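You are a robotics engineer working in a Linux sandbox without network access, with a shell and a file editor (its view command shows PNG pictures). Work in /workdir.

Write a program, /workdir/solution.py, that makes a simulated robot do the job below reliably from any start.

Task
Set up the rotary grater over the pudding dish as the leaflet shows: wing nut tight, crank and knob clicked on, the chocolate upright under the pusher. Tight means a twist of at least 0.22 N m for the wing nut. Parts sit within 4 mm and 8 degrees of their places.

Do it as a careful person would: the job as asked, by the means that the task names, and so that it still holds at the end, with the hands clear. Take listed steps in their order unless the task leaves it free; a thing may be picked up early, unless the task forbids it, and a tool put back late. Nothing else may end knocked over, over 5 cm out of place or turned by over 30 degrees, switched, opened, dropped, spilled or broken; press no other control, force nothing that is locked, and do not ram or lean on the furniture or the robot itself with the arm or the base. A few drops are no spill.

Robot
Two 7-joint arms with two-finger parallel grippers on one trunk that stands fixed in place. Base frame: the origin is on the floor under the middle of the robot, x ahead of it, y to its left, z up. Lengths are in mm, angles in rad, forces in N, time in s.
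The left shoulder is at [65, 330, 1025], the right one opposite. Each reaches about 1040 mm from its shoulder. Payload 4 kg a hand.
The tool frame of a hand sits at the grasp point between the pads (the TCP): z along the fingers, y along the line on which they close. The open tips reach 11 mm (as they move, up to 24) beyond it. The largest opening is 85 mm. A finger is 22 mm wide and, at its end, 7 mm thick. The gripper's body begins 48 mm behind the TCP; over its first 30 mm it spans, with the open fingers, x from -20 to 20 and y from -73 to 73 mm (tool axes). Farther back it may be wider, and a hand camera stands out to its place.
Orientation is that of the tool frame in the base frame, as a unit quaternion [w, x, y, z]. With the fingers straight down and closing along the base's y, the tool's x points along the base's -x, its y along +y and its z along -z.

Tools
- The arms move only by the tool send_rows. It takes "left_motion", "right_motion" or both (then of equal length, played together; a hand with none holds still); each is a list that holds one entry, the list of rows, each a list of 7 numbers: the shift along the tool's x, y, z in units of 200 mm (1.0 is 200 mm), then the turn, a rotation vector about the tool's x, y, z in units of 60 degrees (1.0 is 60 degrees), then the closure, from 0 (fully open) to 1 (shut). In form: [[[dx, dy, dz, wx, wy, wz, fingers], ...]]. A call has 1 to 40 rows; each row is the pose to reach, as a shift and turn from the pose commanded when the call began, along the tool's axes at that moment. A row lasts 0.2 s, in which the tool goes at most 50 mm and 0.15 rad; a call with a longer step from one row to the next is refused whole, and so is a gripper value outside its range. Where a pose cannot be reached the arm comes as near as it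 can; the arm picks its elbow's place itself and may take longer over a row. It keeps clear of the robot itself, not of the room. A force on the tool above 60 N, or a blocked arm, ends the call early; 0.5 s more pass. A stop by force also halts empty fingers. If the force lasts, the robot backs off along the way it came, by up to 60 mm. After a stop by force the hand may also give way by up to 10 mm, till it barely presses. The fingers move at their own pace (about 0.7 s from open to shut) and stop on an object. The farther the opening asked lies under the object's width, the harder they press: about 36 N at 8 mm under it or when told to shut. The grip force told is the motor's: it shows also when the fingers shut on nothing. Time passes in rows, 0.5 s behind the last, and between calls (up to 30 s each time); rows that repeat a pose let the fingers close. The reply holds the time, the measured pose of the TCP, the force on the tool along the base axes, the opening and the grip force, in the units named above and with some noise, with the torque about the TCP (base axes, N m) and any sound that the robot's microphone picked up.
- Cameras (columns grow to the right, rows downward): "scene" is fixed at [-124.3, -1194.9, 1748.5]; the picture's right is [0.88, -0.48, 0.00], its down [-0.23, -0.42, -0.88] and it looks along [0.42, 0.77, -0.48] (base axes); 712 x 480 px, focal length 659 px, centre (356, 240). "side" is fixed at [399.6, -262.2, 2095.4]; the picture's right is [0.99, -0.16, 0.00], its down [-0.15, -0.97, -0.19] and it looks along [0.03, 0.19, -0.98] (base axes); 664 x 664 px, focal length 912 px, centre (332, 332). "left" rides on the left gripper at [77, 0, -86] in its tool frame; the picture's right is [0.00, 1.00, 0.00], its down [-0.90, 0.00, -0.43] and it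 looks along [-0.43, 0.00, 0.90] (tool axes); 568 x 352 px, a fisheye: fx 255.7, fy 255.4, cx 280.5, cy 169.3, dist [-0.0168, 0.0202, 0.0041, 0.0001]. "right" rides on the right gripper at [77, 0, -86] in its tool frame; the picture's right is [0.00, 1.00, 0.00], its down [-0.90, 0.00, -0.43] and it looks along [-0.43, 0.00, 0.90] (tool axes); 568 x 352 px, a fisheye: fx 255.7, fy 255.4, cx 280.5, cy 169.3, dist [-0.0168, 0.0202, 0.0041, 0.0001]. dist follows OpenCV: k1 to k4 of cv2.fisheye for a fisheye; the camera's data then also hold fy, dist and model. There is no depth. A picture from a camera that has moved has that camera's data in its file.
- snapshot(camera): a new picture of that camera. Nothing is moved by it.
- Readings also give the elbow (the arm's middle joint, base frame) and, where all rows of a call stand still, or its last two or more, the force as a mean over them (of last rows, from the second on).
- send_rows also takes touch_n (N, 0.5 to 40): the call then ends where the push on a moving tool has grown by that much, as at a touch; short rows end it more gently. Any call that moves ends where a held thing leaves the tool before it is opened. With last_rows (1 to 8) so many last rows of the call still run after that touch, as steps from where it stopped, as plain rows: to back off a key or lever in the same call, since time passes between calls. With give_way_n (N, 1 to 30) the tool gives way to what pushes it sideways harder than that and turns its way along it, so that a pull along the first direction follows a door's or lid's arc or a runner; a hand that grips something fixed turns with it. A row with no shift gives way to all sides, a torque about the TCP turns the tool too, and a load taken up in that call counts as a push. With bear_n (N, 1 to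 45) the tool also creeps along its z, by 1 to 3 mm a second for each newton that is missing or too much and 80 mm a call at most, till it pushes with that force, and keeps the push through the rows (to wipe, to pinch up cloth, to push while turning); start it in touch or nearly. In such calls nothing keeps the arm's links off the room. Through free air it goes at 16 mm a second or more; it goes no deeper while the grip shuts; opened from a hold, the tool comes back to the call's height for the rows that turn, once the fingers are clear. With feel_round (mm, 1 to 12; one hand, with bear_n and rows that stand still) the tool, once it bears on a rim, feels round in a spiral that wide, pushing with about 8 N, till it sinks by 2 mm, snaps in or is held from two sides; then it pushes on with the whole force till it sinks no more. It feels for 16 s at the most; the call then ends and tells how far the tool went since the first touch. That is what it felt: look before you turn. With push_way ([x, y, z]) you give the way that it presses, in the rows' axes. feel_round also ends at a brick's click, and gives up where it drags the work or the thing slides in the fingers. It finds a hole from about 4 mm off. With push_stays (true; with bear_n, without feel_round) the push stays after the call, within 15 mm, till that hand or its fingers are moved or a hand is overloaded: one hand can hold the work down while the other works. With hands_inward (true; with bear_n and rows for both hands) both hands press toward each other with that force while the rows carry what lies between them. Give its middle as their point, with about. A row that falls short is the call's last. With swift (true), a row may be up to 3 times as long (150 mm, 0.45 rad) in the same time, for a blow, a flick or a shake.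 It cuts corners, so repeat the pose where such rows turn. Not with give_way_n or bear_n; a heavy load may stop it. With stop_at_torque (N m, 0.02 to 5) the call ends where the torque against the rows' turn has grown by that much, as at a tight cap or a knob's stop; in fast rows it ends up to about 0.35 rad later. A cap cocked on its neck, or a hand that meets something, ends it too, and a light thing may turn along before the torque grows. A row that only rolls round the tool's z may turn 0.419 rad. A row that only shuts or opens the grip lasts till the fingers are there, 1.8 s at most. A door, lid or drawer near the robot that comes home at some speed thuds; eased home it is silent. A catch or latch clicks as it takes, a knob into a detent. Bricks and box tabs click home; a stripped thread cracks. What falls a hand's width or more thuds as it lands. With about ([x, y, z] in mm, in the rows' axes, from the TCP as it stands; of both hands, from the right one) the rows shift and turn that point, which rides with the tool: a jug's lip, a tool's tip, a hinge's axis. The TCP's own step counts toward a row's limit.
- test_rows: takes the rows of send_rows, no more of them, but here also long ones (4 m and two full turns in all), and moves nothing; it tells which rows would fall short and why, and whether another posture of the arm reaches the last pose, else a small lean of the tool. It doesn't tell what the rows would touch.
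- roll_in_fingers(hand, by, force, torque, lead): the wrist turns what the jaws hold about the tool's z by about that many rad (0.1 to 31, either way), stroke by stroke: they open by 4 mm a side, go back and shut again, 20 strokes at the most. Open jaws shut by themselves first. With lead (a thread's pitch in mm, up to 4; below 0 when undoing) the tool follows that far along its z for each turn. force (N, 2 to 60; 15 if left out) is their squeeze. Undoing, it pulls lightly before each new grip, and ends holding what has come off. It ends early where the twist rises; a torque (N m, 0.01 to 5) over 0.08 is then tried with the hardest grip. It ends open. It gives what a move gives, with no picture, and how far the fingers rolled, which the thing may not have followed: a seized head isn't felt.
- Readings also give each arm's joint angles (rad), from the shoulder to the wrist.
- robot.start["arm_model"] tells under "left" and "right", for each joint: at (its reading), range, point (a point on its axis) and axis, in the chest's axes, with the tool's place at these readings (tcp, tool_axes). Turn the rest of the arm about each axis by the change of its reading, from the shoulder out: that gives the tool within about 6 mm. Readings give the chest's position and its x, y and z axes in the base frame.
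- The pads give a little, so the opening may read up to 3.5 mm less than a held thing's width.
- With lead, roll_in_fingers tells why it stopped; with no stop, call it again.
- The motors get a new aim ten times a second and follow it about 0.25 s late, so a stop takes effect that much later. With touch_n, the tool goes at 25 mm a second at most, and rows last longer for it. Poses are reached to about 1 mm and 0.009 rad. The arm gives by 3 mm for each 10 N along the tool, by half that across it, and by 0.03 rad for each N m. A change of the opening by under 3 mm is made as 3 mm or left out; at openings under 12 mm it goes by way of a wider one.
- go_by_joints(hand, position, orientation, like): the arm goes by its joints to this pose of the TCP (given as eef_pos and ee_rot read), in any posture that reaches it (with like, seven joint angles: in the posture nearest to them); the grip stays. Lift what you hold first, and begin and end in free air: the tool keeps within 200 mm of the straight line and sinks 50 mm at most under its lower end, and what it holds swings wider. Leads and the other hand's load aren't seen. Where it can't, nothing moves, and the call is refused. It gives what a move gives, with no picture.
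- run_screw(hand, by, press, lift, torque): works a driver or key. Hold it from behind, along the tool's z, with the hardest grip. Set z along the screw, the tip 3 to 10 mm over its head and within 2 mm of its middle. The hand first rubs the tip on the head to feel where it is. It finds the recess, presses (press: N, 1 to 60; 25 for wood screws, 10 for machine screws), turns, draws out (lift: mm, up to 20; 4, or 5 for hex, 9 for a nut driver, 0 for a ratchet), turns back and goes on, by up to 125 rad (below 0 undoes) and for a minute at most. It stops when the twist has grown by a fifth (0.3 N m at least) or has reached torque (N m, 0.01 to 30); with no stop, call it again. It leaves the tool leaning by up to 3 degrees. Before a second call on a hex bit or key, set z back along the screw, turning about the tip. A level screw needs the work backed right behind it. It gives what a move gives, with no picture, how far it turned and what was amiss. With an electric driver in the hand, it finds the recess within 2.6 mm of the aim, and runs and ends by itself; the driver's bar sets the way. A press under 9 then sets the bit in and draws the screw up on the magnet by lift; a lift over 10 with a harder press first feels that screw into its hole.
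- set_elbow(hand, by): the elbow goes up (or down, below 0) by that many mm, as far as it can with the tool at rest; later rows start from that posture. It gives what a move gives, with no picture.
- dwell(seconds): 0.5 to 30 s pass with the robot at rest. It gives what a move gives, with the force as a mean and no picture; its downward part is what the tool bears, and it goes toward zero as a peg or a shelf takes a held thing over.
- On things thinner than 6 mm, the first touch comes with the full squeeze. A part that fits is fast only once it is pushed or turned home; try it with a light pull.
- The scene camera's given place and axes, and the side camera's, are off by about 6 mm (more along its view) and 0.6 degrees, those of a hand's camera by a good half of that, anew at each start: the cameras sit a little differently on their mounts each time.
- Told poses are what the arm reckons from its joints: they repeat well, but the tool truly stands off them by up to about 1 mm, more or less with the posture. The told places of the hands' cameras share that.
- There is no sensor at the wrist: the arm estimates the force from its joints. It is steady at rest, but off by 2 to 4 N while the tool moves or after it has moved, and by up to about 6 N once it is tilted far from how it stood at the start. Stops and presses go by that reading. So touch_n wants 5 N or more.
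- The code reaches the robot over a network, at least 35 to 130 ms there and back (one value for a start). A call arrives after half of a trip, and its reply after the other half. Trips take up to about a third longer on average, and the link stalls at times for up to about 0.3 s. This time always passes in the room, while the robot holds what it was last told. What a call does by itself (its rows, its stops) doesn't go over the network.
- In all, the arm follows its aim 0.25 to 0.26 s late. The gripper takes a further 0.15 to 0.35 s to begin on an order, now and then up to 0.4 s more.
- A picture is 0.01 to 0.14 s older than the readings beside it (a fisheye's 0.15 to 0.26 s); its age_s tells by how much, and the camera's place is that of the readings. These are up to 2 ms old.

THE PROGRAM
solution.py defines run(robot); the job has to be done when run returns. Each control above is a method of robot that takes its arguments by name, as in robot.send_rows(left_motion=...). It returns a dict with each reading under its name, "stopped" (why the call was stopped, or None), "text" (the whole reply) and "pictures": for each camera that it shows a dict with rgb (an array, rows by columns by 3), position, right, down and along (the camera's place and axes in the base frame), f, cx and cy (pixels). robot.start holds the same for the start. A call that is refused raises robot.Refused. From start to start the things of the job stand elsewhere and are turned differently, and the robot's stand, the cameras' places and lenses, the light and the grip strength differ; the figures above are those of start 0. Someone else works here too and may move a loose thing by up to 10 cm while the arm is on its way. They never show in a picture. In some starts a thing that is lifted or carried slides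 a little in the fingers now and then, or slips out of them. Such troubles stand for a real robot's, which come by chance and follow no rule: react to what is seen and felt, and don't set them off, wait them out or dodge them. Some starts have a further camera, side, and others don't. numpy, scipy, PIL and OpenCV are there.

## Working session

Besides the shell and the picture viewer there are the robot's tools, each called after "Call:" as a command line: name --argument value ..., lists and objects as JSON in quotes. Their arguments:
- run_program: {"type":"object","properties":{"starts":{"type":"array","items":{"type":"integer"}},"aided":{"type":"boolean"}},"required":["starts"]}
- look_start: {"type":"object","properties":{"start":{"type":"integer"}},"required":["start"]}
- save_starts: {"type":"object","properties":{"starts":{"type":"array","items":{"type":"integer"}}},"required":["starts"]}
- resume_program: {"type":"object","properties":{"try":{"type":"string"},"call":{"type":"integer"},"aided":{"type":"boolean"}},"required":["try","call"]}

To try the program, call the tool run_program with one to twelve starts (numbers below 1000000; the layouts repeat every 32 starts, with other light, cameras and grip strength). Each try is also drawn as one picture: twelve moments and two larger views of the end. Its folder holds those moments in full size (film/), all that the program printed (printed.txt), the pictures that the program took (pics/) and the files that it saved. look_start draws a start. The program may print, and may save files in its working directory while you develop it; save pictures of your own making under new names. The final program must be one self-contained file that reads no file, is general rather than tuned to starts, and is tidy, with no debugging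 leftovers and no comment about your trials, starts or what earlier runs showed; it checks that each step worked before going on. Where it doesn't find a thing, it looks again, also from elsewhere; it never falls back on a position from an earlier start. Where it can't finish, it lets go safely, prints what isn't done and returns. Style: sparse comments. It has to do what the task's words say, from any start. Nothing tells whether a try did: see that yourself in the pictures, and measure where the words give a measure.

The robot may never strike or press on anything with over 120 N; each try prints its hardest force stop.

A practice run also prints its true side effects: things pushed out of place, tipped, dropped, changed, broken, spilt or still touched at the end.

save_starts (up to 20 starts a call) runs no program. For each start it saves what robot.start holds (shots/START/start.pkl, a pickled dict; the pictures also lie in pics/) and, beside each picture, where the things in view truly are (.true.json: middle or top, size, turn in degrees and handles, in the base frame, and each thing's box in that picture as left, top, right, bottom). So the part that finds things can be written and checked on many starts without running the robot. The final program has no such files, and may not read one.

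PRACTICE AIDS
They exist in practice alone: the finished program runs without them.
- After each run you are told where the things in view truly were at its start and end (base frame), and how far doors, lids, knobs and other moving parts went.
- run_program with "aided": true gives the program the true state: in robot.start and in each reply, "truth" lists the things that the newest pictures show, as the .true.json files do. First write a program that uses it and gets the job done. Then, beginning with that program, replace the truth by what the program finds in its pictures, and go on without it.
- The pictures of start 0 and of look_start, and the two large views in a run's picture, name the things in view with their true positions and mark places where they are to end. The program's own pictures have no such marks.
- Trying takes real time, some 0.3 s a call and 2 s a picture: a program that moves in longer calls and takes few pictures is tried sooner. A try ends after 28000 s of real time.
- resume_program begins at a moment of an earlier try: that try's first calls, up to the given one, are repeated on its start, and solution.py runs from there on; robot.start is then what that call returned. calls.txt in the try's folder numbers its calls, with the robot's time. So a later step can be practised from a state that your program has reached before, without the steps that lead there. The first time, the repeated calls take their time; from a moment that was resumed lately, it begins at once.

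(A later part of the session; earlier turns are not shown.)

Call:
run_program --starts '[80,81,82,83,84,85,86,87,88,89,90,91]'

```text
start 80: the program ran to its end; ended at 1100 s after 555 calls; force stops 0; side effects: none; picture: runs/046_start80/film.png
truly, at the start (base frame, mm): grater base middle [475.0, 16.0, 927.0], turned -94.0 degrees; grater housing middle [518.0, 191.0, 965.0], turned 33.0 degrees; thick washer middle [436.0, 212.0, 904.0], turned 157.0 degrees; pudding dish middle [650.0, 212.0, 918.0], turned -81.0 degrees; grater drum middle [635.0, 96.0, 929.0], turned -85.0 degrees; grater hopper middle [391.0, -147.0, 920.0], turned -94.0 degrees; chocolate chunk middle [620.0, -7.0, 915.0], turned -128.0 degrees; grater pusher middle [585.0, -185.0, 928.0], turned -116.0 degrees; wing nut middle [451.0, -223.0, 909.0], turned -171.0 degrees; grater crank middle [649.0, -72.0, 915.0], turned 158.0 degrees; crank knob middle [526.0, -123.0, 912.0], turned 153.0 degrees; fridge door middle [311.0, 581.0, 1262.0], turned to 0.0 degrees (shut 0.0, open 112.0); small burner cap middle [569.0, -402.0, 931.0], turned -90.0 degrees; drum rest middle [634.0, 99.0, 906.0], turned -77.0 degrees; small burner crown middle [569.0, -402.0, 923.0], turned -90.0 degrees; pan support middle [569.0, -402.0, 931.0], turned -90.0 degrees
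truly, at the end (base frame, mm): grater base middle [474.0, 16.0, 927.0], turned -95.0 degrees; grater housing middle [465.0, -16.0, 983.0], turned -94.0 degrees; thick washer middle [429.0, -10.0, 929.0], turned 118.0 degrees; pudding dish middle [492.0, 53.0, 927.0], turned 152.0 degrees; grater drum middle [487.0, -16.0, 1007.0], turned -5.0 degrees; grater hopper middle [488.0, -15.0, 1057.0], turned -94.0 degrees; chocolate chunk middle [490.0, -14.0, 1044.0], turned -94.0 degrees; grater pusher middle [490.0, -14.0, 1087.0], turned -94.0 degrees; wing nut middle [430.0, -11.0, 942.0], turned -147.0 degrees; grater crank middle [482.0, -63.0, 983.0], turned 177.0 degrees; crank knob middle [480.0, -75.0, 956.0], turned 175.0 degrees; fridge door middle [311.0, 581.0, 1262.0], turned to 0.0 degrees (shut 0.0, open 112.0); oven mode dial middle [335.0, -379.0, 808.0], turned to 0.0 degrees (shut 0.0, open 270.0); front left knob middle [443.0, -474.0, 921.0], turned to 0.0 degrees (shut 0.0, open 160.0); back left knob middle [443.0, -527.0, 921.0], turned to 0.0 degrees (shut 0.0, open 160.0)
truly, parts that move: fridge door turns from 0 (shut) to 112 (open) degrees: 0 at the start, 0 to 0 on the way, 0 at the end; oven mode dial turns from 0 (shut) to 270 (open) degrees: 0 at the start, 0 to 0 on the way, 0 at the end; front left knob turns from 0 (shut) to 160 (open) degrees: 0 at the start, 0 to 0 on the way, 0 at the end; back left knob turns from 0 (shut) to 160 (open) degrees: 0 at the start, 0 to 0 on the way, 0 at the end; top left drawer unit drawer slides from 0 (shut) to 470 (open) mm: 0 at the start, 0 to 0 on the way, 0 at the end; second left drawer unit drawer slides from 0 (shut) to 470 (open) mm: 0 at the start, 0 to 0 on the way, 0 at the end
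the grater is set up

start 81: the program ran to its end; ended at 1250 s after 662 calls; force stops 0; side effects: none; picture: runs/046_start81/film.png
truly, at the start (base frame, mm): grater base middle [504.0, 15.0, 927.0], turned -88.0 degrees; grater housing middle [420.0, 185.0, 965.0], turned -18.0 degrees; thick washer middle [402.0, 20.0, 904.0], turned -25.0 degrees; pudding dish middle [570.0, 192.0, 918.0], turned 66.0 degrees; grater drum middle [660.0, 52.0, 929.0], turned -102.0 degrees; grater hopper middle [391.0, -155.0, 920.0], turned -101.0 degrees; chocolate chunk middle [376.0, -69.0, 915.0], turned 14.0 degrees; grater pusher middle [527.0, -155.0, 928.0], turned -29.0 degrees; wing nut middle [614.0, -199.0, 909.0], turned -1.0 degrees; grater crank middle [628.0, -110.0, 915.0], turned 23.0 degrees; crank knob middle [469.0, -169.0, 912.0], turned 160.0 degrees; small burner cap middle [569.0, -402.0, 931.0], turned -90.0 degrees; small burner crown middle [569.0, -402.0, 923.0], turned -90.0 degrees; pan support middle [569.0, -402.0, 931.0], turned -90.0 degrees; drum rest middle [661.0, 55.0, 906.0], turned -93.0 degrees; front left knob middle [443.0, -474.0, 921.0], turned to 0.0 degrees (shut 0.0, open 160.0)
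truly, at the end (base frame, mm): grater base middle [502.0, 14.0, 927.0], turned -89.0 degrees; grater housing middle [496.0, -18.0, 983.0], turned -89.0 degrees; thick washer middle [459.0, -17.0, 929.0], turned -33.0 degrees; pudding dish middle [517.0, 52.0, 927.0], turned -70.0 degrees; grater drum middle [518.0, -16.0, 1007.0], turned -178.0 degrees; grater hopper middle [518.0, -15.0, 1057.0], turned -89.0 degrees; chocolate chunk middle [518.0, -13.0, 1045.0], turned -5.0 degrees; grater pusher middle [519.0, -14.0, 1088.0], turned -89.0 degrees; wing nut middle [460.0, -17.0, 942.0], turned 41.0 degrees; grater crank middle [519.0, -64.0, 984.0], turned -164.0 degrees; crank knob middle [519.0, -76.0, 956.0], turned -180.0 degrees; fridge door middle [311.0, 581.0, 1262.0], turned to 0.0 degrees (shut 0.0, open 112.0); oven mode dial middle [335.0, -379.0, 808.0], turned to 0.0 degrees (shut 0.0, open 270.0); front left knob middle [443.0, -474.0, 921.0], turned to 0.0 degrees (shut 0.0, open 160.0); back left knob middle [443.0, -527.0, 921.0], turned to 0.0 degrees (shut 0.0, open 160.0)
truly, parts that move: front left knob turns from 0 (shut) to 160 (open) degrees: 0 at the start, 0 to 0 on the way, 0 at the end; oven mode dial turns from 0 (shut) to 270 (open) degrees: 0 at the start, 0 to 0 on the way, 0 at the end; back left knob turns from 0 (shut) to 160 (open) degrees: 0 at the start, 0 to 0 on the way, 0 at the end; top left drawer unit drawer slides from 0 (shut) to 470 (open) mm: 0 at the start, 0 to 0 on the way, 0 at the end; fridge door turns from 0 (shut) to 112 (open) degrees: 0 at the start, 0 to 0 on the way, 0 at the end; second left drawer unit drawer slides from 0 (shut) to 470 (open) mm: 0 at the start, 0 to 0 on the way, 0 at the end
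trying again: the wing nut isn't tight yet
trying again: the dish has slipped out of the fingers
trying again: the hopper has slipped out of the fingers
the grater is set up

start 82: the program ran to its end; ended at 1142 s after 577 calls; force stops 0; side effects: none; picture: runs/046_start82/film.png
truly, at the start (base frame, mm): grater base middle [599.0, -82.0, 927.0], turned -90.0 degrees; grater housing middle [548.0, 92.0, 965.0], turned -133.0 degrees; thick washer middle [723.0, -146.0, 904.0], turned -3.0 degrees; pudding dish middle [768.0, 111.0, 918.0], turned 82.0 degrees; grater drum middle [670.0, 77.0, 929.0], turned -96.0 degrees; grater hopper middle [732.0, -301.0, 920.0], turned 74.0 degrees; chocolate chunk middle [784.0, -232.0, 915.0], turned 59.0 degrees; grater pusher middle [488.0, -277.0, 928.0], turned -106.0 degrees; wing nut middle [585.0, -218.0, 909.0], turned 154.0 degrees; grater crank middle [658.0, -290.0, 915.0], turned 65.0 degrees; crank knob middle [637.0, -225.0, 912.0], turned 176.0 degrees; drum rest middle [670.0, 80.0, 906.0], turned -88.0 degrees; oven mode dial middle [435.0, -479.0, 808.0], turned to 0.0 degrees (shut 0.0, open 270.0); top left drawer unit drawer middle [678.0, -92.0, 780.0], slid to 0.0 (shut 0.0, open 470.0); front left knob middle [543.0, -574.0, 921.0], turned to 0.0 degrees (shut 0.0, open 160.0); fridge door middle [411.0, 481.0, 1262.0], turned to 0.0 degrees (shut 0.0, open 112.0)
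truly, at the end (base frame, mm): grater base middle [595.0, -82.0, 927.0], turned -91.0 degrees; grater housing middle [588.0, -114.0, 983.0], turned -91.0 degrees; thick washer middle [553.0, -112.0, 929.0], turned -86.0 degrees; pudding dish middle [612.0, -45.0, 927.0], turned -32.0 degrees; grater drum middle [610.0, -113.0, 1007.0], turned -118.0 degrees; grater hopper middle [609.0, -111.0, 1057.0], turned 89.0 degrees; chocolate chunk middle [608.0, -111.0, 1045.0], turned 89.0 degrees; grater pusher middle [608.0, -110.0, 1088.0], turned -91.0 degrees; wing nut middle [552.0, -111.0, 942.0], turned 31.0 degrees; grater crank middle [609.0, -160.0, 983.0], turned -15.0 degrees; crank knob middle [610.0, -172.0, 956.0], turned 178.0 degrees; fridge door middle [411.0, 481.0, 1262.0], turned to 0.0 degrees (shut 0.0, open 112.0)
truly, parts that move: oven mode dial turns from 0 (shut) to 270 (open) degrees: 0 at the start, 0 to 0 on the way, 0 at the end; top left drawer unit drawer slides from 0 (shut) to 470 (open) mm: 0 at the start, 0 to 0 on the way, 0 at the end; front left knob turns from 0 (shut) to 160 (open) degrees: 0 at the start, 0 to 0 on the way, 0 at the end; fridge door turns from 0 (shut) to 112 (open) degrees: 0 at the start, 0 to 0 on the way, 0 at the end; second left drawer unit drawer slides from 0 (shut) to 470 (open) mm: 0 at the start, 0 to 0 on the way, 0 at the end; back left knob turns from 0 (shut) to 160 (open) degrees: 0 at the start, 0 to 0 on the way, 0 at the end
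the grater is set up

start 83: the program ran to its end; ended at 1109 s after 571 calls; force stops 0; side effects: none; picture: runs/046_start83/film.png
truly, at the start (base frame, mm): grater base middle [499.0, 18.0, 927.0], turned -90.0 degrees; grater housing middle [483.0, 189.0, 965.0], turned -35.0 degrees; thick washer middle [407.0, -100.0, 904.0], turned 173.0 degrees; pudding dish middle [598.0, 210.0, 918.0], turned -93.0 degrees; grater drum middle [640.0, 107.0, 929.0], turned -100.0 degrees; grater hopper middle [653.0, -66.0, 920.0], turned -56.0 degrees; chocolate chunk middle [616.0, 25.0, 915.0], turned -49.0 degrees; grater pusher middle [650.0, -184.0, 928.0], turned -167.0 degrees; wing nut middle [385.0, 75.0, 909.0], turned 65.0 degrees; grater crank middle [520.0, -162.0, 915.0], turned 56.0 degrees; crank knob middle [454.0, -127.0, 912.0], turned -73.0 degrees; drum rest middle [640.0, 110.0, 906.0], turned -91.0 degrees; top left drawer unit drawer middle [578.0, 8.0, 780.0], slid to 0.0 (shut 0.0, open 470.0); grater leaflet middle [801.0, 11.0, 1033.0], turned -91.0 degrees; small burner cap middle [569.0, -402.0, 931.0], turned -90.0 degrees; small burner crown middle [569.0, -402.0, 923.0], turned -90.0 degrees
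truly, at the end (base frame, mm): grater base middle [497.0, 17.0, 927.0], turned -90.0 degrees; grater housing middle [491.0, -15.0, 983.0], turned -90.0 degrees; thick washer middle [456.0, -13.0, 929.0], turned 174.0 degrees; pudding dish middle [513.0, 55.0, 927.0], turned 108.0 degrees; grater drum middle [513.0, -13.0, 1007.0], turned -1.0 degrees; grater hopper middle [513.0, -12.0, 1057.0], turned -90.0 degrees; chocolate chunk middle [512.0, -11.0, 1045.0], turned -89.0 degrees; grater pusher middle [515.0, -11.0, 1088.0], turned -90.0 degrees; wing nut middle [456.0, -13.0, 942.0], turned -5.0 degrees; grater crank middle [515.0, -61.0, 984.0], turned -6.0 degrees; crank knob middle [516.0, -73.0, 957.0], turned 2.0 degrees; fridge door middle [311.0, 581.0, 1262.0], turned to 0.0 degrees (shut 0.0, open 112.0); oven mode dial middle [335.0, -379.0, 808.0], turned to 0.0 degrees (shut 0.0, open 270.0); front left knob middle [443.0, -474.0, 921.0], turned to 0.0 degrees (shut 0.0, open 160.0); back left knob middle [443.0, -527.0, 921.0], turned to 0.0 degrees (shut 0.0, open 160.0)
truly, parts that move: top left drawer unit drawer slides from 0 (shut) to 470 (open) mm: 0 at the start, 0 to 0 on the way, 0 at the end; oven mode dial turns from 0 (shut) to 270 (open) degrees: 0 at the start, 0 to 0 on the way, 0 at the end; front left knob turns from 0 (shut) to 160 (open) degrees: 0 at the start, 0 to 0 on the way, 0 at the end; back left knob turns from 0 (shut) to 160 (open) degrees: 0 at the start, 0 to 0 on the way, 0 at the end; fridge door turns from 0 (shut) to 112 (open) degrees: 0 at the start, 0 to 0 on the way, 0 at the end; second left drawer unit drawer slides from 0 (shut) to 470 (open) mm: 0 at the start, 0 to 0 on the way, 0 at the end
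trying again: the dish has slipped out of the fingers
trying again: the knob lies otherwise than thought
the grater is set up

start 84: the program ran to its end; ended at 1035 s after 549 calls; force stops 0; side effects: none; picture: runs/046_start84/film.png
truly, at the start (base frame, mm): grater base middle [551.0, 105.0, 927.0], turned -87.0 degrees; grater housing middle [553.0, 275.0, 965.0], turned -134.0 degrees; thick washer middle [440.0, 150.0, 904.0], turned 81.0 degrees; pudding dish middle [680.0, 308.0, 918.0], turned -95.0 degrees; grater drum middle [695.0, 199.0, 929.0], turned -85.0 degrees; grater hopper middle [482.0, -53.0, 920.0], turned -129.0 degrees; chocolate chunk middle [608.0, -128.0, 915.0], turned -54.0 degrees; grater pusher middle [702.0, -54.0, 928.0], turned 73.0 degrees; wing nut middle [580.0, -31.0, 909.0], turned -134.0 degrees; grater crank middle [671.0, 27.0, 915.0], turned 123.0 degrees; crank knob middle [447.0, 63.0, 912.0], turned -17.0 degrees; fridge door middle [361.0, 681.0, 1262.0], turned to 0.0 degrees (shut 0.0, open 112.0); front left knob middle [493.0, -374.0, 921.0], turned to 0.0 degrees (shut 0.0, open 160.0); small burner cap middle [619.0, -302.0, 931.0], turned -90.0 degrees; small burner crown middle [619.0, -302.0, 923.0], turned -90.0 degrees; pan support middle [619.0, -302.0, 931.0], turned -90.0 degrees
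truly, at the end (base frame, mm): grater base middle [549.0, 105.0, 927.0], turned -89.0 degrees; grater housing middle [544.0, 72.0, 983.0], turned -89.0 degrees; thick washer middle [509.0, 74.0, 929.0], turned 9.0 degrees; pudding dish middle [564.0, 143.0, 927.0], turned 132.0 degrees; grater drum middle [566.0, 74.0, 1007.0], turned 0.0 degrees; grater hopper middle [566.0, 75.0, 1057.0], turned -89.0 degrees; chocolate chunk middle [566.0, 75.0, 1045.0], turned 1.0 degrees; grater pusher middle [564.0, 74.0, 1088.0], turned 91.0 degrees; wing nut middle [508.0, 74.0, 942.0], turned 147.0 degrees; grater crank middle [567.0, 27.0, 984.0], turned -9.0 degrees; crank knob middle [568.0, 15.0, 956.0], turned -179.0 degrees; oven mode dial middle [385.0, -279.0, 808.0], turned to 0.0 degrees (shut 0.0, open 270.0); front left knob middle [493.0, -374.0, 921.0], turned to 0.0 degrees (shut 0.0, open 160.0); back left knob middle [493.0, -427.0, 921.0], turned to 0.0 degrees (shut 0.0, open 160.0); fridge door middle [361.0, 681.0, 1262.0], turned to 0.0 degrees (shut 0.0, open 112.0)
truly, parts that move: fridge door turns from 0 (shut) to 112 (open) degrees: 0 at the start, 0 to 0 on the way, 0 at the end; front left knob turns from 0 (shut) to 160 (open) degrees: 0 at the start, 0 to 0 on the way, 0 at the end; back left knob turns from 0 (shut) to 160 (open) degrees: 0 at the start, 0 to 0 on the way, 0 at the end; oven mode dial turns from 0 (shut) to 270 (open) degrees: 0 at the start, 0 to 0 on the way, 0 at the end; top left drawer unit drawer slides from 0 (shut) to 470 (open) mm: 0 at the start, 0 to 0 on the way, 0 at the end; second left drawer unit drawer slides from 0 (shut) to 470 (open) mm: 0 at the start, 0 to 0 on the way, 0 at the end
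trying again: the chocolate has slipped out of the fingers
the grater is set up

start 85: the program ran to its end; ended at 1172 s after 564 calls; force stops 0; side effects: none; picture: runs/046_start85/film.png
truly, at the start (base frame, mm): grater base middle [475.0, 1.0, 927.0], turned -100.0 degrees; grater housing middle [506.0, 171.0, 965.0], turned -111.0 degrees; thick washer middle [570.0, -137.0, 904.0], turned -120.0 degrees; pudding dish middle [657.0, 196.0, 918.0], turned -7.0 degrees; grater drum middle [654.0, 90.0, 929.0], turned -104.0 degrees; grater hopper middle [623.0, -203.0, 920.0], turned -41.0 degrees; chocolate chunk middle [484.0, -152.0, 915.0], turned -36.0 degrees; grater pusher middle [424.0, -153.0, 928.0], turned 160.0 degrees; wing nut middle [413.0, 209.0, 909.0], turned -174.0 degrees; grater crank middle [663.0, -92.0, 915.0], turned 94.0 degrees; crank knob middle [589.0, -67.0, 912.0], turned -137.0 degrees; drum rest middle [654.0, 93.0, 906.0], turned -96.0 degrees; small burner cap middle [569.0, -402.0, 931.0], turned -90.0 degrees; small burner crown middle [569.0, -402.0, 923.0], turned -90.0 degrees; pan support middle [569.0, -402.0, 931.0], turned -90.0 degrees; front left knob middle [443.0, -474.0, 921.0], turned to 0.0 degrees (shut 0.0, open 160.0)
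truly, at the end (base frame, mm): grater base middle [475.0, 1.0, 927.0], turned -100.0 degrees; grater housing middle [463.0, -29.0, 983.0], turned -100.0 degrees; thick washer middle [429.0, -20.0, 929.0], turned 179.0 degrees; pudding dish middle [497.0, 35.0, 927.0], turned -159.0 degrees; grater drum middle [485.0, -31.0, 1007.0], turned 170.0 degrees; grater hopper middle [485.0, -30.0, 1057.0], turned -100.0 degrees; chocolate chunk middle [485.0, -29.0, 1045.0], turned -110.0 degrees; grater pusher middle [487.0, -30.0, 1088.0], turned 80.0 degrees; wing nut middle [429.0, -21.0, 942.0], turned 27.0 degrees; grater crank middle [477.0, -78.0, 984.0], turned -91.0 degrees; crank knob middle [474.0, -90.0, 956.0], turned 170.0 degrees; fridge door middle [311.0, 581.0, 1262.0], turned to 0.0 degrees (shut 0.0, open 112.0); oven mode dial middle [335.0, -379.0, 808.0], turned to 0.0 degrees (shut 0.0, open 270.0); front left knob middle [443.0, -474.0, 921.0], turned to 0.0 degrees (shut 0.0, open 160.0); back left knob middle [443.0, -527.0, 921.0], turned to 0.0 degrees (shut 0.0, open 160.0)
truly, parts that move: front left knob turns from 0 (shut) to 160 (open) degrees: 0 at the start, 0 to 0 on the way, 0 at the end; oven mode dial turns from 0 (shut) to 270 (open) degrees: 0 at the start, 0 to 0 on the way, 0 at the end; fridge door turns from 0 (shut) to 112 (open) degrees: 0 at the start, 0 to 0 on the way, 0 at the end; back left knob turns from 0 (shut) to 160 (open) degrees: 0 at the start, 0 to 0 on the way, 0 at the end; top left drawer unit drawer slides from 0 (shut) to 470 (open) mm: 0 at the start, 0 to 0 on the way, 0 at the end; second left drawer unit drawer slides from 0 (shut) to 470 (open) mm: 0 at the start, 0 to 0 on the way, 0 at the end
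trying again: the nut can't be seen where expected
the grater is set up

start 86: the program ran to its end; ended at 987 s after 514 calls; force stops 0; side effects: none; picture: runs/046_start86/film.png
truly, at the start (base frame, mm): grater base middle [488.0, 19.0, 927.0], turned -89.0 degrees; grater housing middle [463.0, 200.0, 965.0], turned -90.0 degrees; thick washer middle [389.0, -94.0, 904.0], turned -84.0 degrees; pudding dish middle [569.0, 195.0, 918.0], turned 27.0 degrees; grater drum middle [625.0, 72.0, 929.0], turned -83.0 degrees; grater hopper middle [556.0, -154.0, 920.0], turned 92.0 degrees; chocolate chunk middle [630.0, -87.0, 915.0], turned -61.0 degrees; grater pusher middle [630.0, -206.0, 928.0], turned -102.0 degrees; wing nut middle [369.0, 180.0, 909.0], turned 80.0 degrees; grater crank middle [425.0, -160.0, 915.0], turned -140.0 degrees; crank knob middle [503.0, -214.0, 912.0], turned 104.0 degrees; small burner cap middle [569.0, -402.0, 931.0], turned -90.0 degrees; small burner crown middle [569.0, -402.0, 923.0], turned -90.0 degrees; pan support middle [569.0, -402.0, 931.0], turned -90.0 degrees; drum rest middle [624.0, 75.0, 906.0], turned -75.0 degrees; front left knob middle [443.0, -474.0, 921.0], turned to 0.0 degrees (shut 0.0, open 160.0)
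truly, at the end (base frame, mm): grater base middle [486.0, 18.0, 927.0], turned -90.0 degrees; grater housing middle [480.0, -15.0, 983.0], turned -89.0 degrees; thick washer middle [444.0, -12.0, 929.0], turned -98.0 degrees; pudding dish middle [502.0, 55.0, 927.0], turned -83.0 degrees; grater drum middle [502.0, -13.0, 1007.0], turned -14.0 degrees; grater hopper middle [502.0, -12.0, 1057.0], turned 90.0 degrees; chocolate chunk middle [500.0, -14.0, 1045.0], turned -90.0 degrees; grater pusher middle [501.0, -12.0, 1088.0], turned -90.0 degrees; wing nut middle [444.0, -13.0, 942.0], turned -25.0 degrees; grater crank middle [503.0, -61.0, 983.0], turned -18.0 degrees; crank knob middle [504.0, -73.0, 956.0], turned 180.0 degrees; fridge door middle [311.0, 581.0, 1262.0], turned to 0.0 degrees (shut 0.0, open 112.0); oven mode dial middle [335.0, -379.0, 808.0], turned to 0.0 degrees (shut 0.0, open 270.0); front left knob middle [443.0, -474.0, 921.0], turned to 0.0 degrees (shut 0.0, open 160.0); back left knob middle [443.0, -527.0, 921.0], turned to 0.0 degrees (shut 0.0, open 160.0)
truly, parts that move: front left knob turns from 0 (shut) to 160 (open) degrees: 0 at the start, 0 to 0 on the way, 0 at the end; oven mode dial turns from 0 (shut) to 270 (open) degrees: 0 at the start, 0 to 0 on the way, 0 at the end; fridge door turns from 0 (shut) to 112 (open) degrees: 0 at the start, 0 to 0 on the way, 0 at the end; back left knob turns from 0 (shut) to 160 (open) degrees: 0 at the start, 0 to 0 on the way, 0 at the end; top left drawer unit drawer slides from 0 (shut) to 470 (open) mm: 0 at the start, 0 to 0 on the way, 0 at the end; second left drawer unit drawer slides from 0 (shut) to 470 (open) mm: 0 at the start, 0 to 0 on the way, 0 at the end
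trying again: the wing nut isn't tight yet
the grater is set up

start 87: the program ran to its end; ended at 1049 s after 539 calls; force stops 0; side effects: none; picture: runs/046_start87/film.png
truly, at the start (base frame, mm): grater base middle [508.0, 1.0, 927.0], turned 96.0 degrees; grater housing middle [435.0, 185.0, 965.0], turned -140.0 degrees; thick washer middle [409.0, -71.0, 904.0], turned 84.0 degrees; pudding dish middle [550.0, 188.0, 918.0], turned 4.0 degrees; grater drum middle [645.0, 112.0, 929.0], turned -96.0 degrees; grater hopper middle [666.0, 12.0, 920.0], turned -126.0 degrees; chocolate chunk middle [387.0, -144.0, 915.0], turned -50.0 degrees; grater pusher middle [661.0, -212.0, 928.0], turned 54.0 degrees; wing nut middle [643.0, -90.0, 909.0], turned 75.0 degrees; grater crank middle [573.0, -184.0, 915.0], turned -102.0 degrees; crank knob middle [449.0, -135.0, 912.0], turned 8.0 degrees; drum rest middle [645.0, 115.0, 906.0], turned -88.0 degrees; small burner cap middle [569.0, -402.0, 931.0], turned -90.0 degrees; small burner crown middle [569.0, -402.0, 923.0], turned -90.0 degrees; front left knob middle [443.0, -474.0, 921.0], turned to 0.0 degrees (shut 0.0, open 160.0); pan support middle [569.0, -402.0, 931.0], turned -90.0 degrees
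truly, at the end (base frame, mm): grater base middle [516.0, 6.0, 927.0], turned -93.0 degrees; grater housing middle [507.0, -26.0, 983.0], turned -92.0 degrees; thick washer middle [473.0, -22.0, 929.0], turned 58.0 degrees; pudding dish middle [533.0, 43.0, 927.0], turned -107.0 degrees; grater drum middle [530.0, -25.0, 1007.0], turned -3.0 degrees; grater hopper middle [529.0, -24.0, 1057.0], turned -92.0 degrees; chocolate chunk middle [530.0, -25.0, 1044.0], turned -3.0 degrees; grater pusher middle [529.0, -24.0, 1087.0], turned 88.0 degrees; wing nut middle [472.0, -22.0, 942.0], turned -27.0 degrees; grater crank middle [527.0, -73.0, 983.0], turned -180.0 degrees; crank knob middle [526.0, -85.0, 956.0], turned 177.0 degrees; fridge door middle [311.0, 581.0, 1262.0], turned to 0.0 degrees (shut 0.0, open 112.0); oven mode dial middle [335.0, -379.0, 808.0], turned to 0.0 degrees (shut 0.0, open 270.0); front left knob middle [443.0, -474.0, 921.0], turned to 0.0 degrees (shut 0.0, open 160.0); back left knob middle [443.0, -527.0, 921.0], turned to 0.0 degrees (shut 0.0, open 160.0)
truly, parts that move: front left knob turns from 0 (shut) to 160 (open) degrees: 0 at the start, 0 to 0 on the way, 0 at the end; oven mode dial turns from 0 (shut) to 270 (open) degrees: 0 at the start, 0 to 0 on the way, 0 at the end; back left knob turns from 0 (shut) to 160 (open) degrees: 0 at the start, 0 to 0 on the way, 0 at the end; top left drawer unit drawer slides from 0 (shut) to 470 (open) mm: 0 at the start, 0 to 0 on the way, 0 at the end; fridge door turns from 0 (shut) to 112 (open) degrees: 0 at the start, 0 to 0 on the way, 0 at the end; second left drawer unit drawer slides from 0 (shut) to 470 (open) mm: 0 at the start, 0 to 0 on the way, 0 at the end
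the grater is set up

start 88: the program ran to its end; ended at 1062 s after 576 calls; force stops 0; side effects: none; picture: runs/046_start88/film.png
truly, at the start (base frame, mm): grater base middle [549.0, 68.0, 927.0], turned -90.0 degrees; grater housing middle [512.0, 248.0, 965.0], turned -83.0 degrees; thick washer middle [437.0, 171.0, 904.0], turned 41.0 degrees; pudding dish middle [695.0, 262.0, 918.0], turned 21.0 degrees; grater drum middle [719.0, 146.0, 929.0], turned -101.0 degrees; grater hopper middle [719.0, -72.0, 920.0], turned 1.0 degrees; chocolate chunk middle [612.0, -165.0, 915.0], turned -15.0 degrees; grater pusher middle [674.0, 37.0, 928.0], turned 38.0 degrees; wing nut middle [608.0, -105.0, 909.0], turned 0.0 degrees; grater crank middle [494.0, -71.0, 915.0], turned -18.0 degrees; crank knob middle [600.0, 198.0, 912.0], turned -73.0 degrees; fridge door middle [361.0, 631.0, 1262.0], turned to 0.0 degrees (shut 0.0, open 112.0); oven mode dial middle [385.0, -329.0, 808.0], turned to 0.0 degrees (shut 0.0, open 270.0); small burner cap middle [619.0, -352.0, 931.0], turned -90.0 degrees; front left knob middle [493.0, -424.0, 921.0], turned to 0.0 degrees (shut 0.0, open 160.0); small burner crown middle [619.0, -352.0, 923.0], turned -90.0 degrees
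truly, at the end (base frame, mm): grater base middle [548.0, 68.0, 927.0], turned -90.0 degrees; grater housing middle [541.0, 36.0, 983.0], turned -90.0 degrees; thick washer middle [506.0, 38.0, 929.0], turned -82.0 degrees; pudding dish middle [563.0, 105.0, 927.0], turned -113.0 degrees; grater drum middle [563.0, 37.0, 1007.0], turned -58.0 degrees; grater hopper middle [563.0, 39.0, 1057.0], turned 90.0 degrees; chocolate chunk middle [561.0, 40.0, 1045.0], turned 0.0 degrees; grater pusher middle [562.0, 39.0, 1088.0], turned 90.0 degrees; wing nut middle [506.0, 38.0, 942.0], turned -6.0 degrees; grater crank middle [564.0, -10.0, 984.0], turned -8.0 degrees; crank knob middle [565.0, -23.0, 956.0], turned 2.0 degrees; fridge door middle [361.0, 631.0, 1262.0], turned to 0.0 degrees (shut 0.0, open 112.0); oven mode dial middle [385.0, -329.0, 808.0], turned to 0.0 degrees (shut 0.0, open 270.0); front left knob middle [493.0, -424.0, 921.0], turned to 0.0 degrees (shut 0.0, open 160.0); back left knob middle [493.0, -477.0, 921.0], turned to 0.0 degrees (shut 0.0, open 160.0)
truly, parts that move: fridge door turns from 0 (shut) to 112 (open) degrees: 0 at the start, 0 to 0 on the way, 0 at the end; oven mode dial turns from 0 (shut) to 270 (open) degrees: 0 at the start, 0 to 0 on the way, 0 at the end; front left knob turns from 0 (shut) to 160 (open) degrees: 0 at the start, 0 to 0 on the way, 0 at the end; back left knob turns from 0 (shut) to 160 (open) degrees: 0 at the start, 0 to 0 on the way, 0 at the end; top left drawer unit drawer slides from 0 (shut) to 470 (open) mm: 0 at the start, 0 to 0 on the way, 0 at the end; second left drawer unit drawer slides from 0 (shut) to 470 (open) mm: 0 at the start, 0 to 0 on the way, 0 at the end
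the grater is set up

start 89: the program ran to its end; ended at 965 s after 506 calls; force stops 0; side effects: none; picture: runs/046_start89/film.png
truly, at the start (base frame, mm): grater base middle [560.0, 69.0, 927.0], turned -92.0 degrees; grater housing middle [568.0, 261.0, 965.0], turned 98.0 degrees; thick washer middle [440.0, 172.0, 904.0], turned 46.0 degrees; pudding dish middle [692.0, 246.0, 918.0], turned -93.0 degrees; grater drum middle [695.0, 110.0, 929.0], turned -110.0 degrees; grater hopper middle [444.0, -24.0, 920.0], turned 12.0 degrees; chocolate chunk middle [593.0, -107.0, 915.0], turned -36.0 degrees; grater pusher middle [528.0, -103.0, 928.0], turned -104.0 degrees; wing nut middle [425.0, 223.0, 909.0], turned -128.0 degrees; grater crank middle [672.0, -124.0, 915.0], turned -22.0 degrees; crank knob middle [451.0, 82.0, 912.0], turned 1.0 degrees; fridge door middle [361.0, 631.0, 1262.0], turned to 0.0 degrees (shut 0.0, open 112.0); front left knob middle [493.0, -424.0, 921.0], turned to 0.0 degrees (shut 0.0, open 160.0); small burner cap middle [619.0, -352.0, 931.0], turned -90.0 degrees
truly, at the end (base frame, mm): grater base middle [561.0, 70.0, 927.0], turned -94.0 degrees; grater housing middle [553.0, 39.0, 983.0], turned -94.0 degrees; thick washer middle [518.0, 43.0, 929.0], turned -36.0 degrees; pudding dish middle [579.0, 107.0, 927.0], turned 143.0 degrees; grater drum middle [575.0, 38.0, 1007.0], turned 176.0 degrees; grater hopper middle [575.0, 40.0, 1057.0], turned 86.0 degrees; chocolate chunk middle [575.0, 42.0, 1045.0], turned -5.0 degrees; grater pusher middle [576.0, 40.0, 1088.0], turned -94.0 degrees; wing nut middle [517.0, 43.0, 942.0], turned 158.0 degrees; grater crank middle [571.0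, -9.0, 984.0], turned -28.0 degrees; crank knob middle [571.0, -21.0, 956.0], turned 175.0 degrees; fridge door middle [361.0, 631.0, 1262.0], turned to 0.0 degrees (shut 0.0, open 112.0); oven mode dial middle [385.0, -329.0, 808.0], turned to 0.0 degrees (shut 0.0, open 270.0); front left knob middle [493.0, -424.0, 921.0], turned to 0.0 degrees (shut 0.0, open 160.0); back left knob middle [493.0, -477.0, 921.0], turned to 0.0 degrees (shut 0.0, open 160.0)
truly, parts that move: fridge door turns from 0 (shut) to 112 (open) degrees: 0 at the start, 0 to 0 on the way, 0 at the end; front left knob turns from 0 (shut) to 160 (open) degrees: 0 at the start, 0 to 0 on the way, 0 at the end; oven mode dial turns from 0 (shut) to 270 (open) degrees: 0 at the start, 0 to 0 on the way, 0 at the end; back left knob turns from 0 (shut) to 160 (open) degrees: 0 at the start, 0 to 0 on the way, 0 at the end; top left drawer unit drawer slides from 0 (shut) to 470 (open) mm: 0 at the start, 0 to 0 on the way, 0 at the end; second left drawer unit drawer slides from 0 (shut) to 470 (open) mm: 0 at the start, 0 to 0 on the way, 0 at the end
the grater is set up

start 90: the program ran to its end; ended at 1206 s after 632 calls; force stops 0; side effects: none; picture: runs/046_start90/film.png
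truly, at the start (base frame, mm): grater base middle [473.0, 69.0, 927.0], turned -4.0 degrees; grater housing middle [481.0, 236.0, 965.0], turned -121.0 degrees; thick washer middle [380.0, -110.0, 904.0], turned 118.0 degrees; pudding dish middle [659.0, 254.0, 918.0], turned 155.0 degrees; grater drum middle [660.0, 92.0, 929.0], turned -124.0 degrees; grater hopper middle [661.0, -19.0, 920.0], turned -113.0 degrees; chocolate chunk middle [567.0, -39.0, 915.0], turned 96.0 degrees; grater pusher middle [651.0, -148.0, 928.0], turned -18.0 degrees; wing nut middle [574.0, 207.0, 909.0], turned -165.0 degrees; grater crank middle [436.0, -164.0, 915.0], turned -171.0 degrees; crank knob middle [586.0, -103.0, 912.0], turned 5.0 degrees; small burner cap middle [569.0, -352.0, 931.0], turned -90.0 degrees; small burner crown middle [569.0, -352.0, 923.0], turned -90.0 degrees; pan support middle [569.0, -352.0, 931.0], turned -90.0 degrees; front left knob middle [443.0, -424.0, 921.0], turned to 0.0 degrees (shut 0.0, open 160.0); back left knob middle [443.0, -477.0, 921.0], turned to 0.0 degrees (shut 0.0, open 160.0)
truly, at the end (base frame, mm): grater base middle [470.0, 70.0, 927.0], turned -90.0 degrees; grater housing middle [464.0, 38.0, 983.0], turned -90.0 degrees; thick washer middle [428.0, 40.0, 929.0], turned 129.0 degrees; pudding dish middle [485.0, 107.0, 927.0], turned 39.0 degrees; grater drum middle [486.0, 40.0, 1007.0], turned -129.0 degrees; grater hopper middle [486.0, 41.0, 1057.0], turned -90.0 degrees; chocolate chunk middle [484.0, 42.0, 1045.0], turned 86.0 degrees; grater pusher middle [484.0, 42.0, 1088.0], turned -90.0 degrees; wing nut middle [428.0, 40.0, 942.0], turned 176.0 degrees; grater crank middle [486.0, -8.0, 983.0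], turned -53.0 degrees; crank knob middle [486.0, -20.0, 956.0], turned 177.0 degrees; fridge door middle [311.0, 631.0, 1262.0], turned to 0.0 degrees (shut 0.0, open 112.0); oven mode dial middle [335.0, -329.0, 808.0], turned to 0.0 degrees (shut 0.0, open 270.0); front left knob middle [443.0, -424.0, 921.0], turned to 0.0 degrees (shut 0.0, open 160.0); back left knob middle [443.0, -477.0, 921.0], turned to 0.0 degrees (shut 0.0, open 160.0)
truly, parts that move: front left knob turns from 0 (shut) to 160 (open) degrees: 0 at the start, 0 to 0 on the way, 0 at the end; back left knob turns from 0 (shut) to 160 (open) degrees: 0 at the start, 0 to 0 on the way, 0 at the end; oven mode dial turns from 0 (shut) to 270 (open) degrees: 0 at the start, 0 to 0 on the way, 0 at the end; fridge door turns from 0 (shut) to 112 (open) degrees: 0 at the start, 0 to 0 on the way, 0 at the end; top left drawer unit drawer slides from 0 (shut) to 470 (open) mm: 0 at the start, 0 to 0 on the way, 0 at the end; second left drawer unit drawer slides from 0 (shut) to 470 (open) mm: 0 at the start, 0 to 0 on the way, 0 at the end
trying again: the crank has slipped out of the fingers
the grater is set up

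start 91: the program ran to its end; ended at 1330 s after 759 calls; force stops 0; side effects: none; picture: runs/046_start91/film.png
truly, at the start (base frame, mm): grater base middle [549.0, 18.0, 927.0], turned -90.0 degrees; grater housing middle [486.0, 220.0, 965.0], turned 110.0 degrees; thick washer middle [422.0, 51.0, 904.0], turned 99.0 degrees; pudding dish middle [646.0, 215.0, 918.0], turned 154.0 degrees; grater drum middle [705.0, 92.0, 929.0], turned -82.0 degrees; grater hopper middle [670.0, -47.0, 920.0], turned -153.0 degrees; chocolate chunk middle [475.0, -136.0, 915.0], turned -172.0 degrees; grater pusher middle [446.0, -21.0, 928.0], turned 166.0 degrees; wing nut middle [494.0, 141.0, 909.0], turned 6.0 degrees; grater crank middle [643.0, -216.0, 915.0], turned -163.0 degrees; crank knob middle [580.0, -113.0, 912.0], turned 121.0 degrees; small burner cap middle [619.0, -402.0, 931.0], turned -90.0 degrees; front left knob middle [493.0, -474.0, 921.0], turned to 0.0 degrees (shut 0.0, open 160.0); small burner crown middle [619.0, -402.0, 923.0], turned -90.0 degrees; pan support middle [619.0, -402.0, 931.0], turned -90.0 degrees; oven mode dial middle [385.0, -379.0, 808.0], turned to 0.0 degrees (shut 0.0, open 270.0)
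truly, at the end (base frame, mm): grater base middle [549.0, 18.0, 927.0], turned -90.0 degrees; grater housing middle [543.0, -15.0, 983.0], turned -90.0 degrees; thick washer middle [508.0, -12.0, 929.0], turned 32.0 degrees; pudding dish middle [565.0, 55.0, 927.0], turned 21.0 degrees; grater drum middle [565.0, -13.0, 1007.0], turned -84.0 degrees; grater hopper middle [566.0, -12.0, 1057.0], turned -90.0 degrees; chocolate chunk middle [567.0, -16.0, 1045.0], turned 180.0 degrees; grater pusher middle [567.0, -12.0, 1088.0], turned 90.0 degrees; wing nut middle [507.0, -12.0, 942.0], turned -20.0 degrees; grater crank middle [566.0, -60.0, 983.0], turned -11.0 degrees; crank knob middle [567.0, -72.0, 956.0], turned 180.0 degrees; fridge door middle [361.0, 581.0, 1262.0], turned to 0.0 degrees (shut 0.0, open 112.0); oven mode dial middle [385.0, -379.0, 808.0], turned to 0.0 degrees (shut 0.0, open 270.0); front left knob middle [493.0, -474.0, 921.0], turned to 0.0 degrees (shut 0.0, open 160.0)
truly, parts that move: front left knob turns from 0 (shut) to 160 (open) degrees: 0 at the start, 0 to 0 on the way, 0 at the end; oven mode dial turns from 0 (shut) to 270 (open) degrees: 0 at the start, 0 to 0 on the way, 0 at the end; back left knob turns from 0 (shut) to 160 (open) degrees: 0 at the start, 0 to 0 on the way, 0 at the end; fridge door turns from 0 (shut) to 112 (open) degrees: 0 at the start, 0 to 0 on the way, 0 at the end; top left drawer unit drawer slides from 0 (shut) to 470 (open) mm: 0 at the start, 0 to 0 on the way, 0 at the end; second left drawer unit drawer slides from 0 (shut) to 470 (open) mm: 0 at the start, 0 to 0 on the way, 0 at the end
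the grater is set up
```

```bash
cd /workdir; grep -n "chocolate" src/*.py
```

```text
src/c_parts.py:53:    "chocolate": box(22.4, 22.4, 0, 30),
src/c_parts.py:70:CENTRE["washer"], CENTRE["chocolate"] = 3.9 * EZ, 15 * EZ
src/c_parts.py:79:                                            hopper=2, chocolate=4, pusher=2).items()}
src/c_parts.py:81:                 for name, height in (("washer", 7.8), ("chocolate", 30))}
src/d_see.py:199:               crank=RED, knob=BLACK, hopper=GREY, chocolate=((-1, 0.42), (0, 68)), pusher=RED)
src/h_plan.py:24:    "chocolate": [(across(0, 25), 22.4, 5, 0)],
src/h_plan.py:41:    "chocolate": Seat("housing", shift(z=140), 30, 5),
src/h_plan.py:73:    cost = -30 if name == "chocolate" else 0  # the fingers always come close to the hopper's rim
src/j_watch.py:7:LARGE, SMALL = ("base", "housing", "drum", "dish", "hopper", "crank", "pusher"), ("chocolate", "knob", "washer", "nut")
src/j_watch.py:153:        firm = scene({name: T for name, T in parts.items() if name not in ("crank", "knob", "chocolate", "pusher")})
src/j_watch.py:218:    def locate_chocolate(self, views):
src/j_watch.py:219:        """Take the chocolate's place anew and give its offsets and its twist; in the dark chute only its hue shows it."""
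src/j_watch.py:234:        self.at["chocolate"] = top @ shift(x, y, -30)
src/m_job.py:112:        arm.move(moved(T, (0 if name == "chocolate" else 4) * way), step=1.5, touch_n=7)
src/m_job.py:180:        arm.holds, self.at[name] = None, moved(seat, -27.3 * EZ) if name == "chocolate" else seat
src/m_job.py:183:        if name == "chocolate":
src/m_job.py:187:        """The chocolate falls the last bit and may bounce aside or askew; then it comes out again, after the hopper."""
src/m_job.py:189:        views = self.look_at(arm, apply(self.at["chocolate"], 30 * EZ), heading(arm.T[:3, 0]), 90, 160)
src/m_job.py:191:            x, y, twist = self.locate_chocolate(views + [arm.look() for _ in range(4)])
src/m_job.py:194:                self.loose |= {"hopper", "chocolate"}
src/m_job.py:199:        if name == "chocolate":  # in the dark chute it shows no edges
src/m_job.py:343:        if name in (*CLICKED, "chocolate") or np.linalg.norm((centre(name, before) - centre(name, seat))[:2]) > 45:
src/m_job.py:373:        elif "chocolate" in self.loose and not held and self.aloft("chocolate"):
src/m_job.py:375:            self.set_aside("hopper" if self.aloft("hopper") else "chocolate")
```

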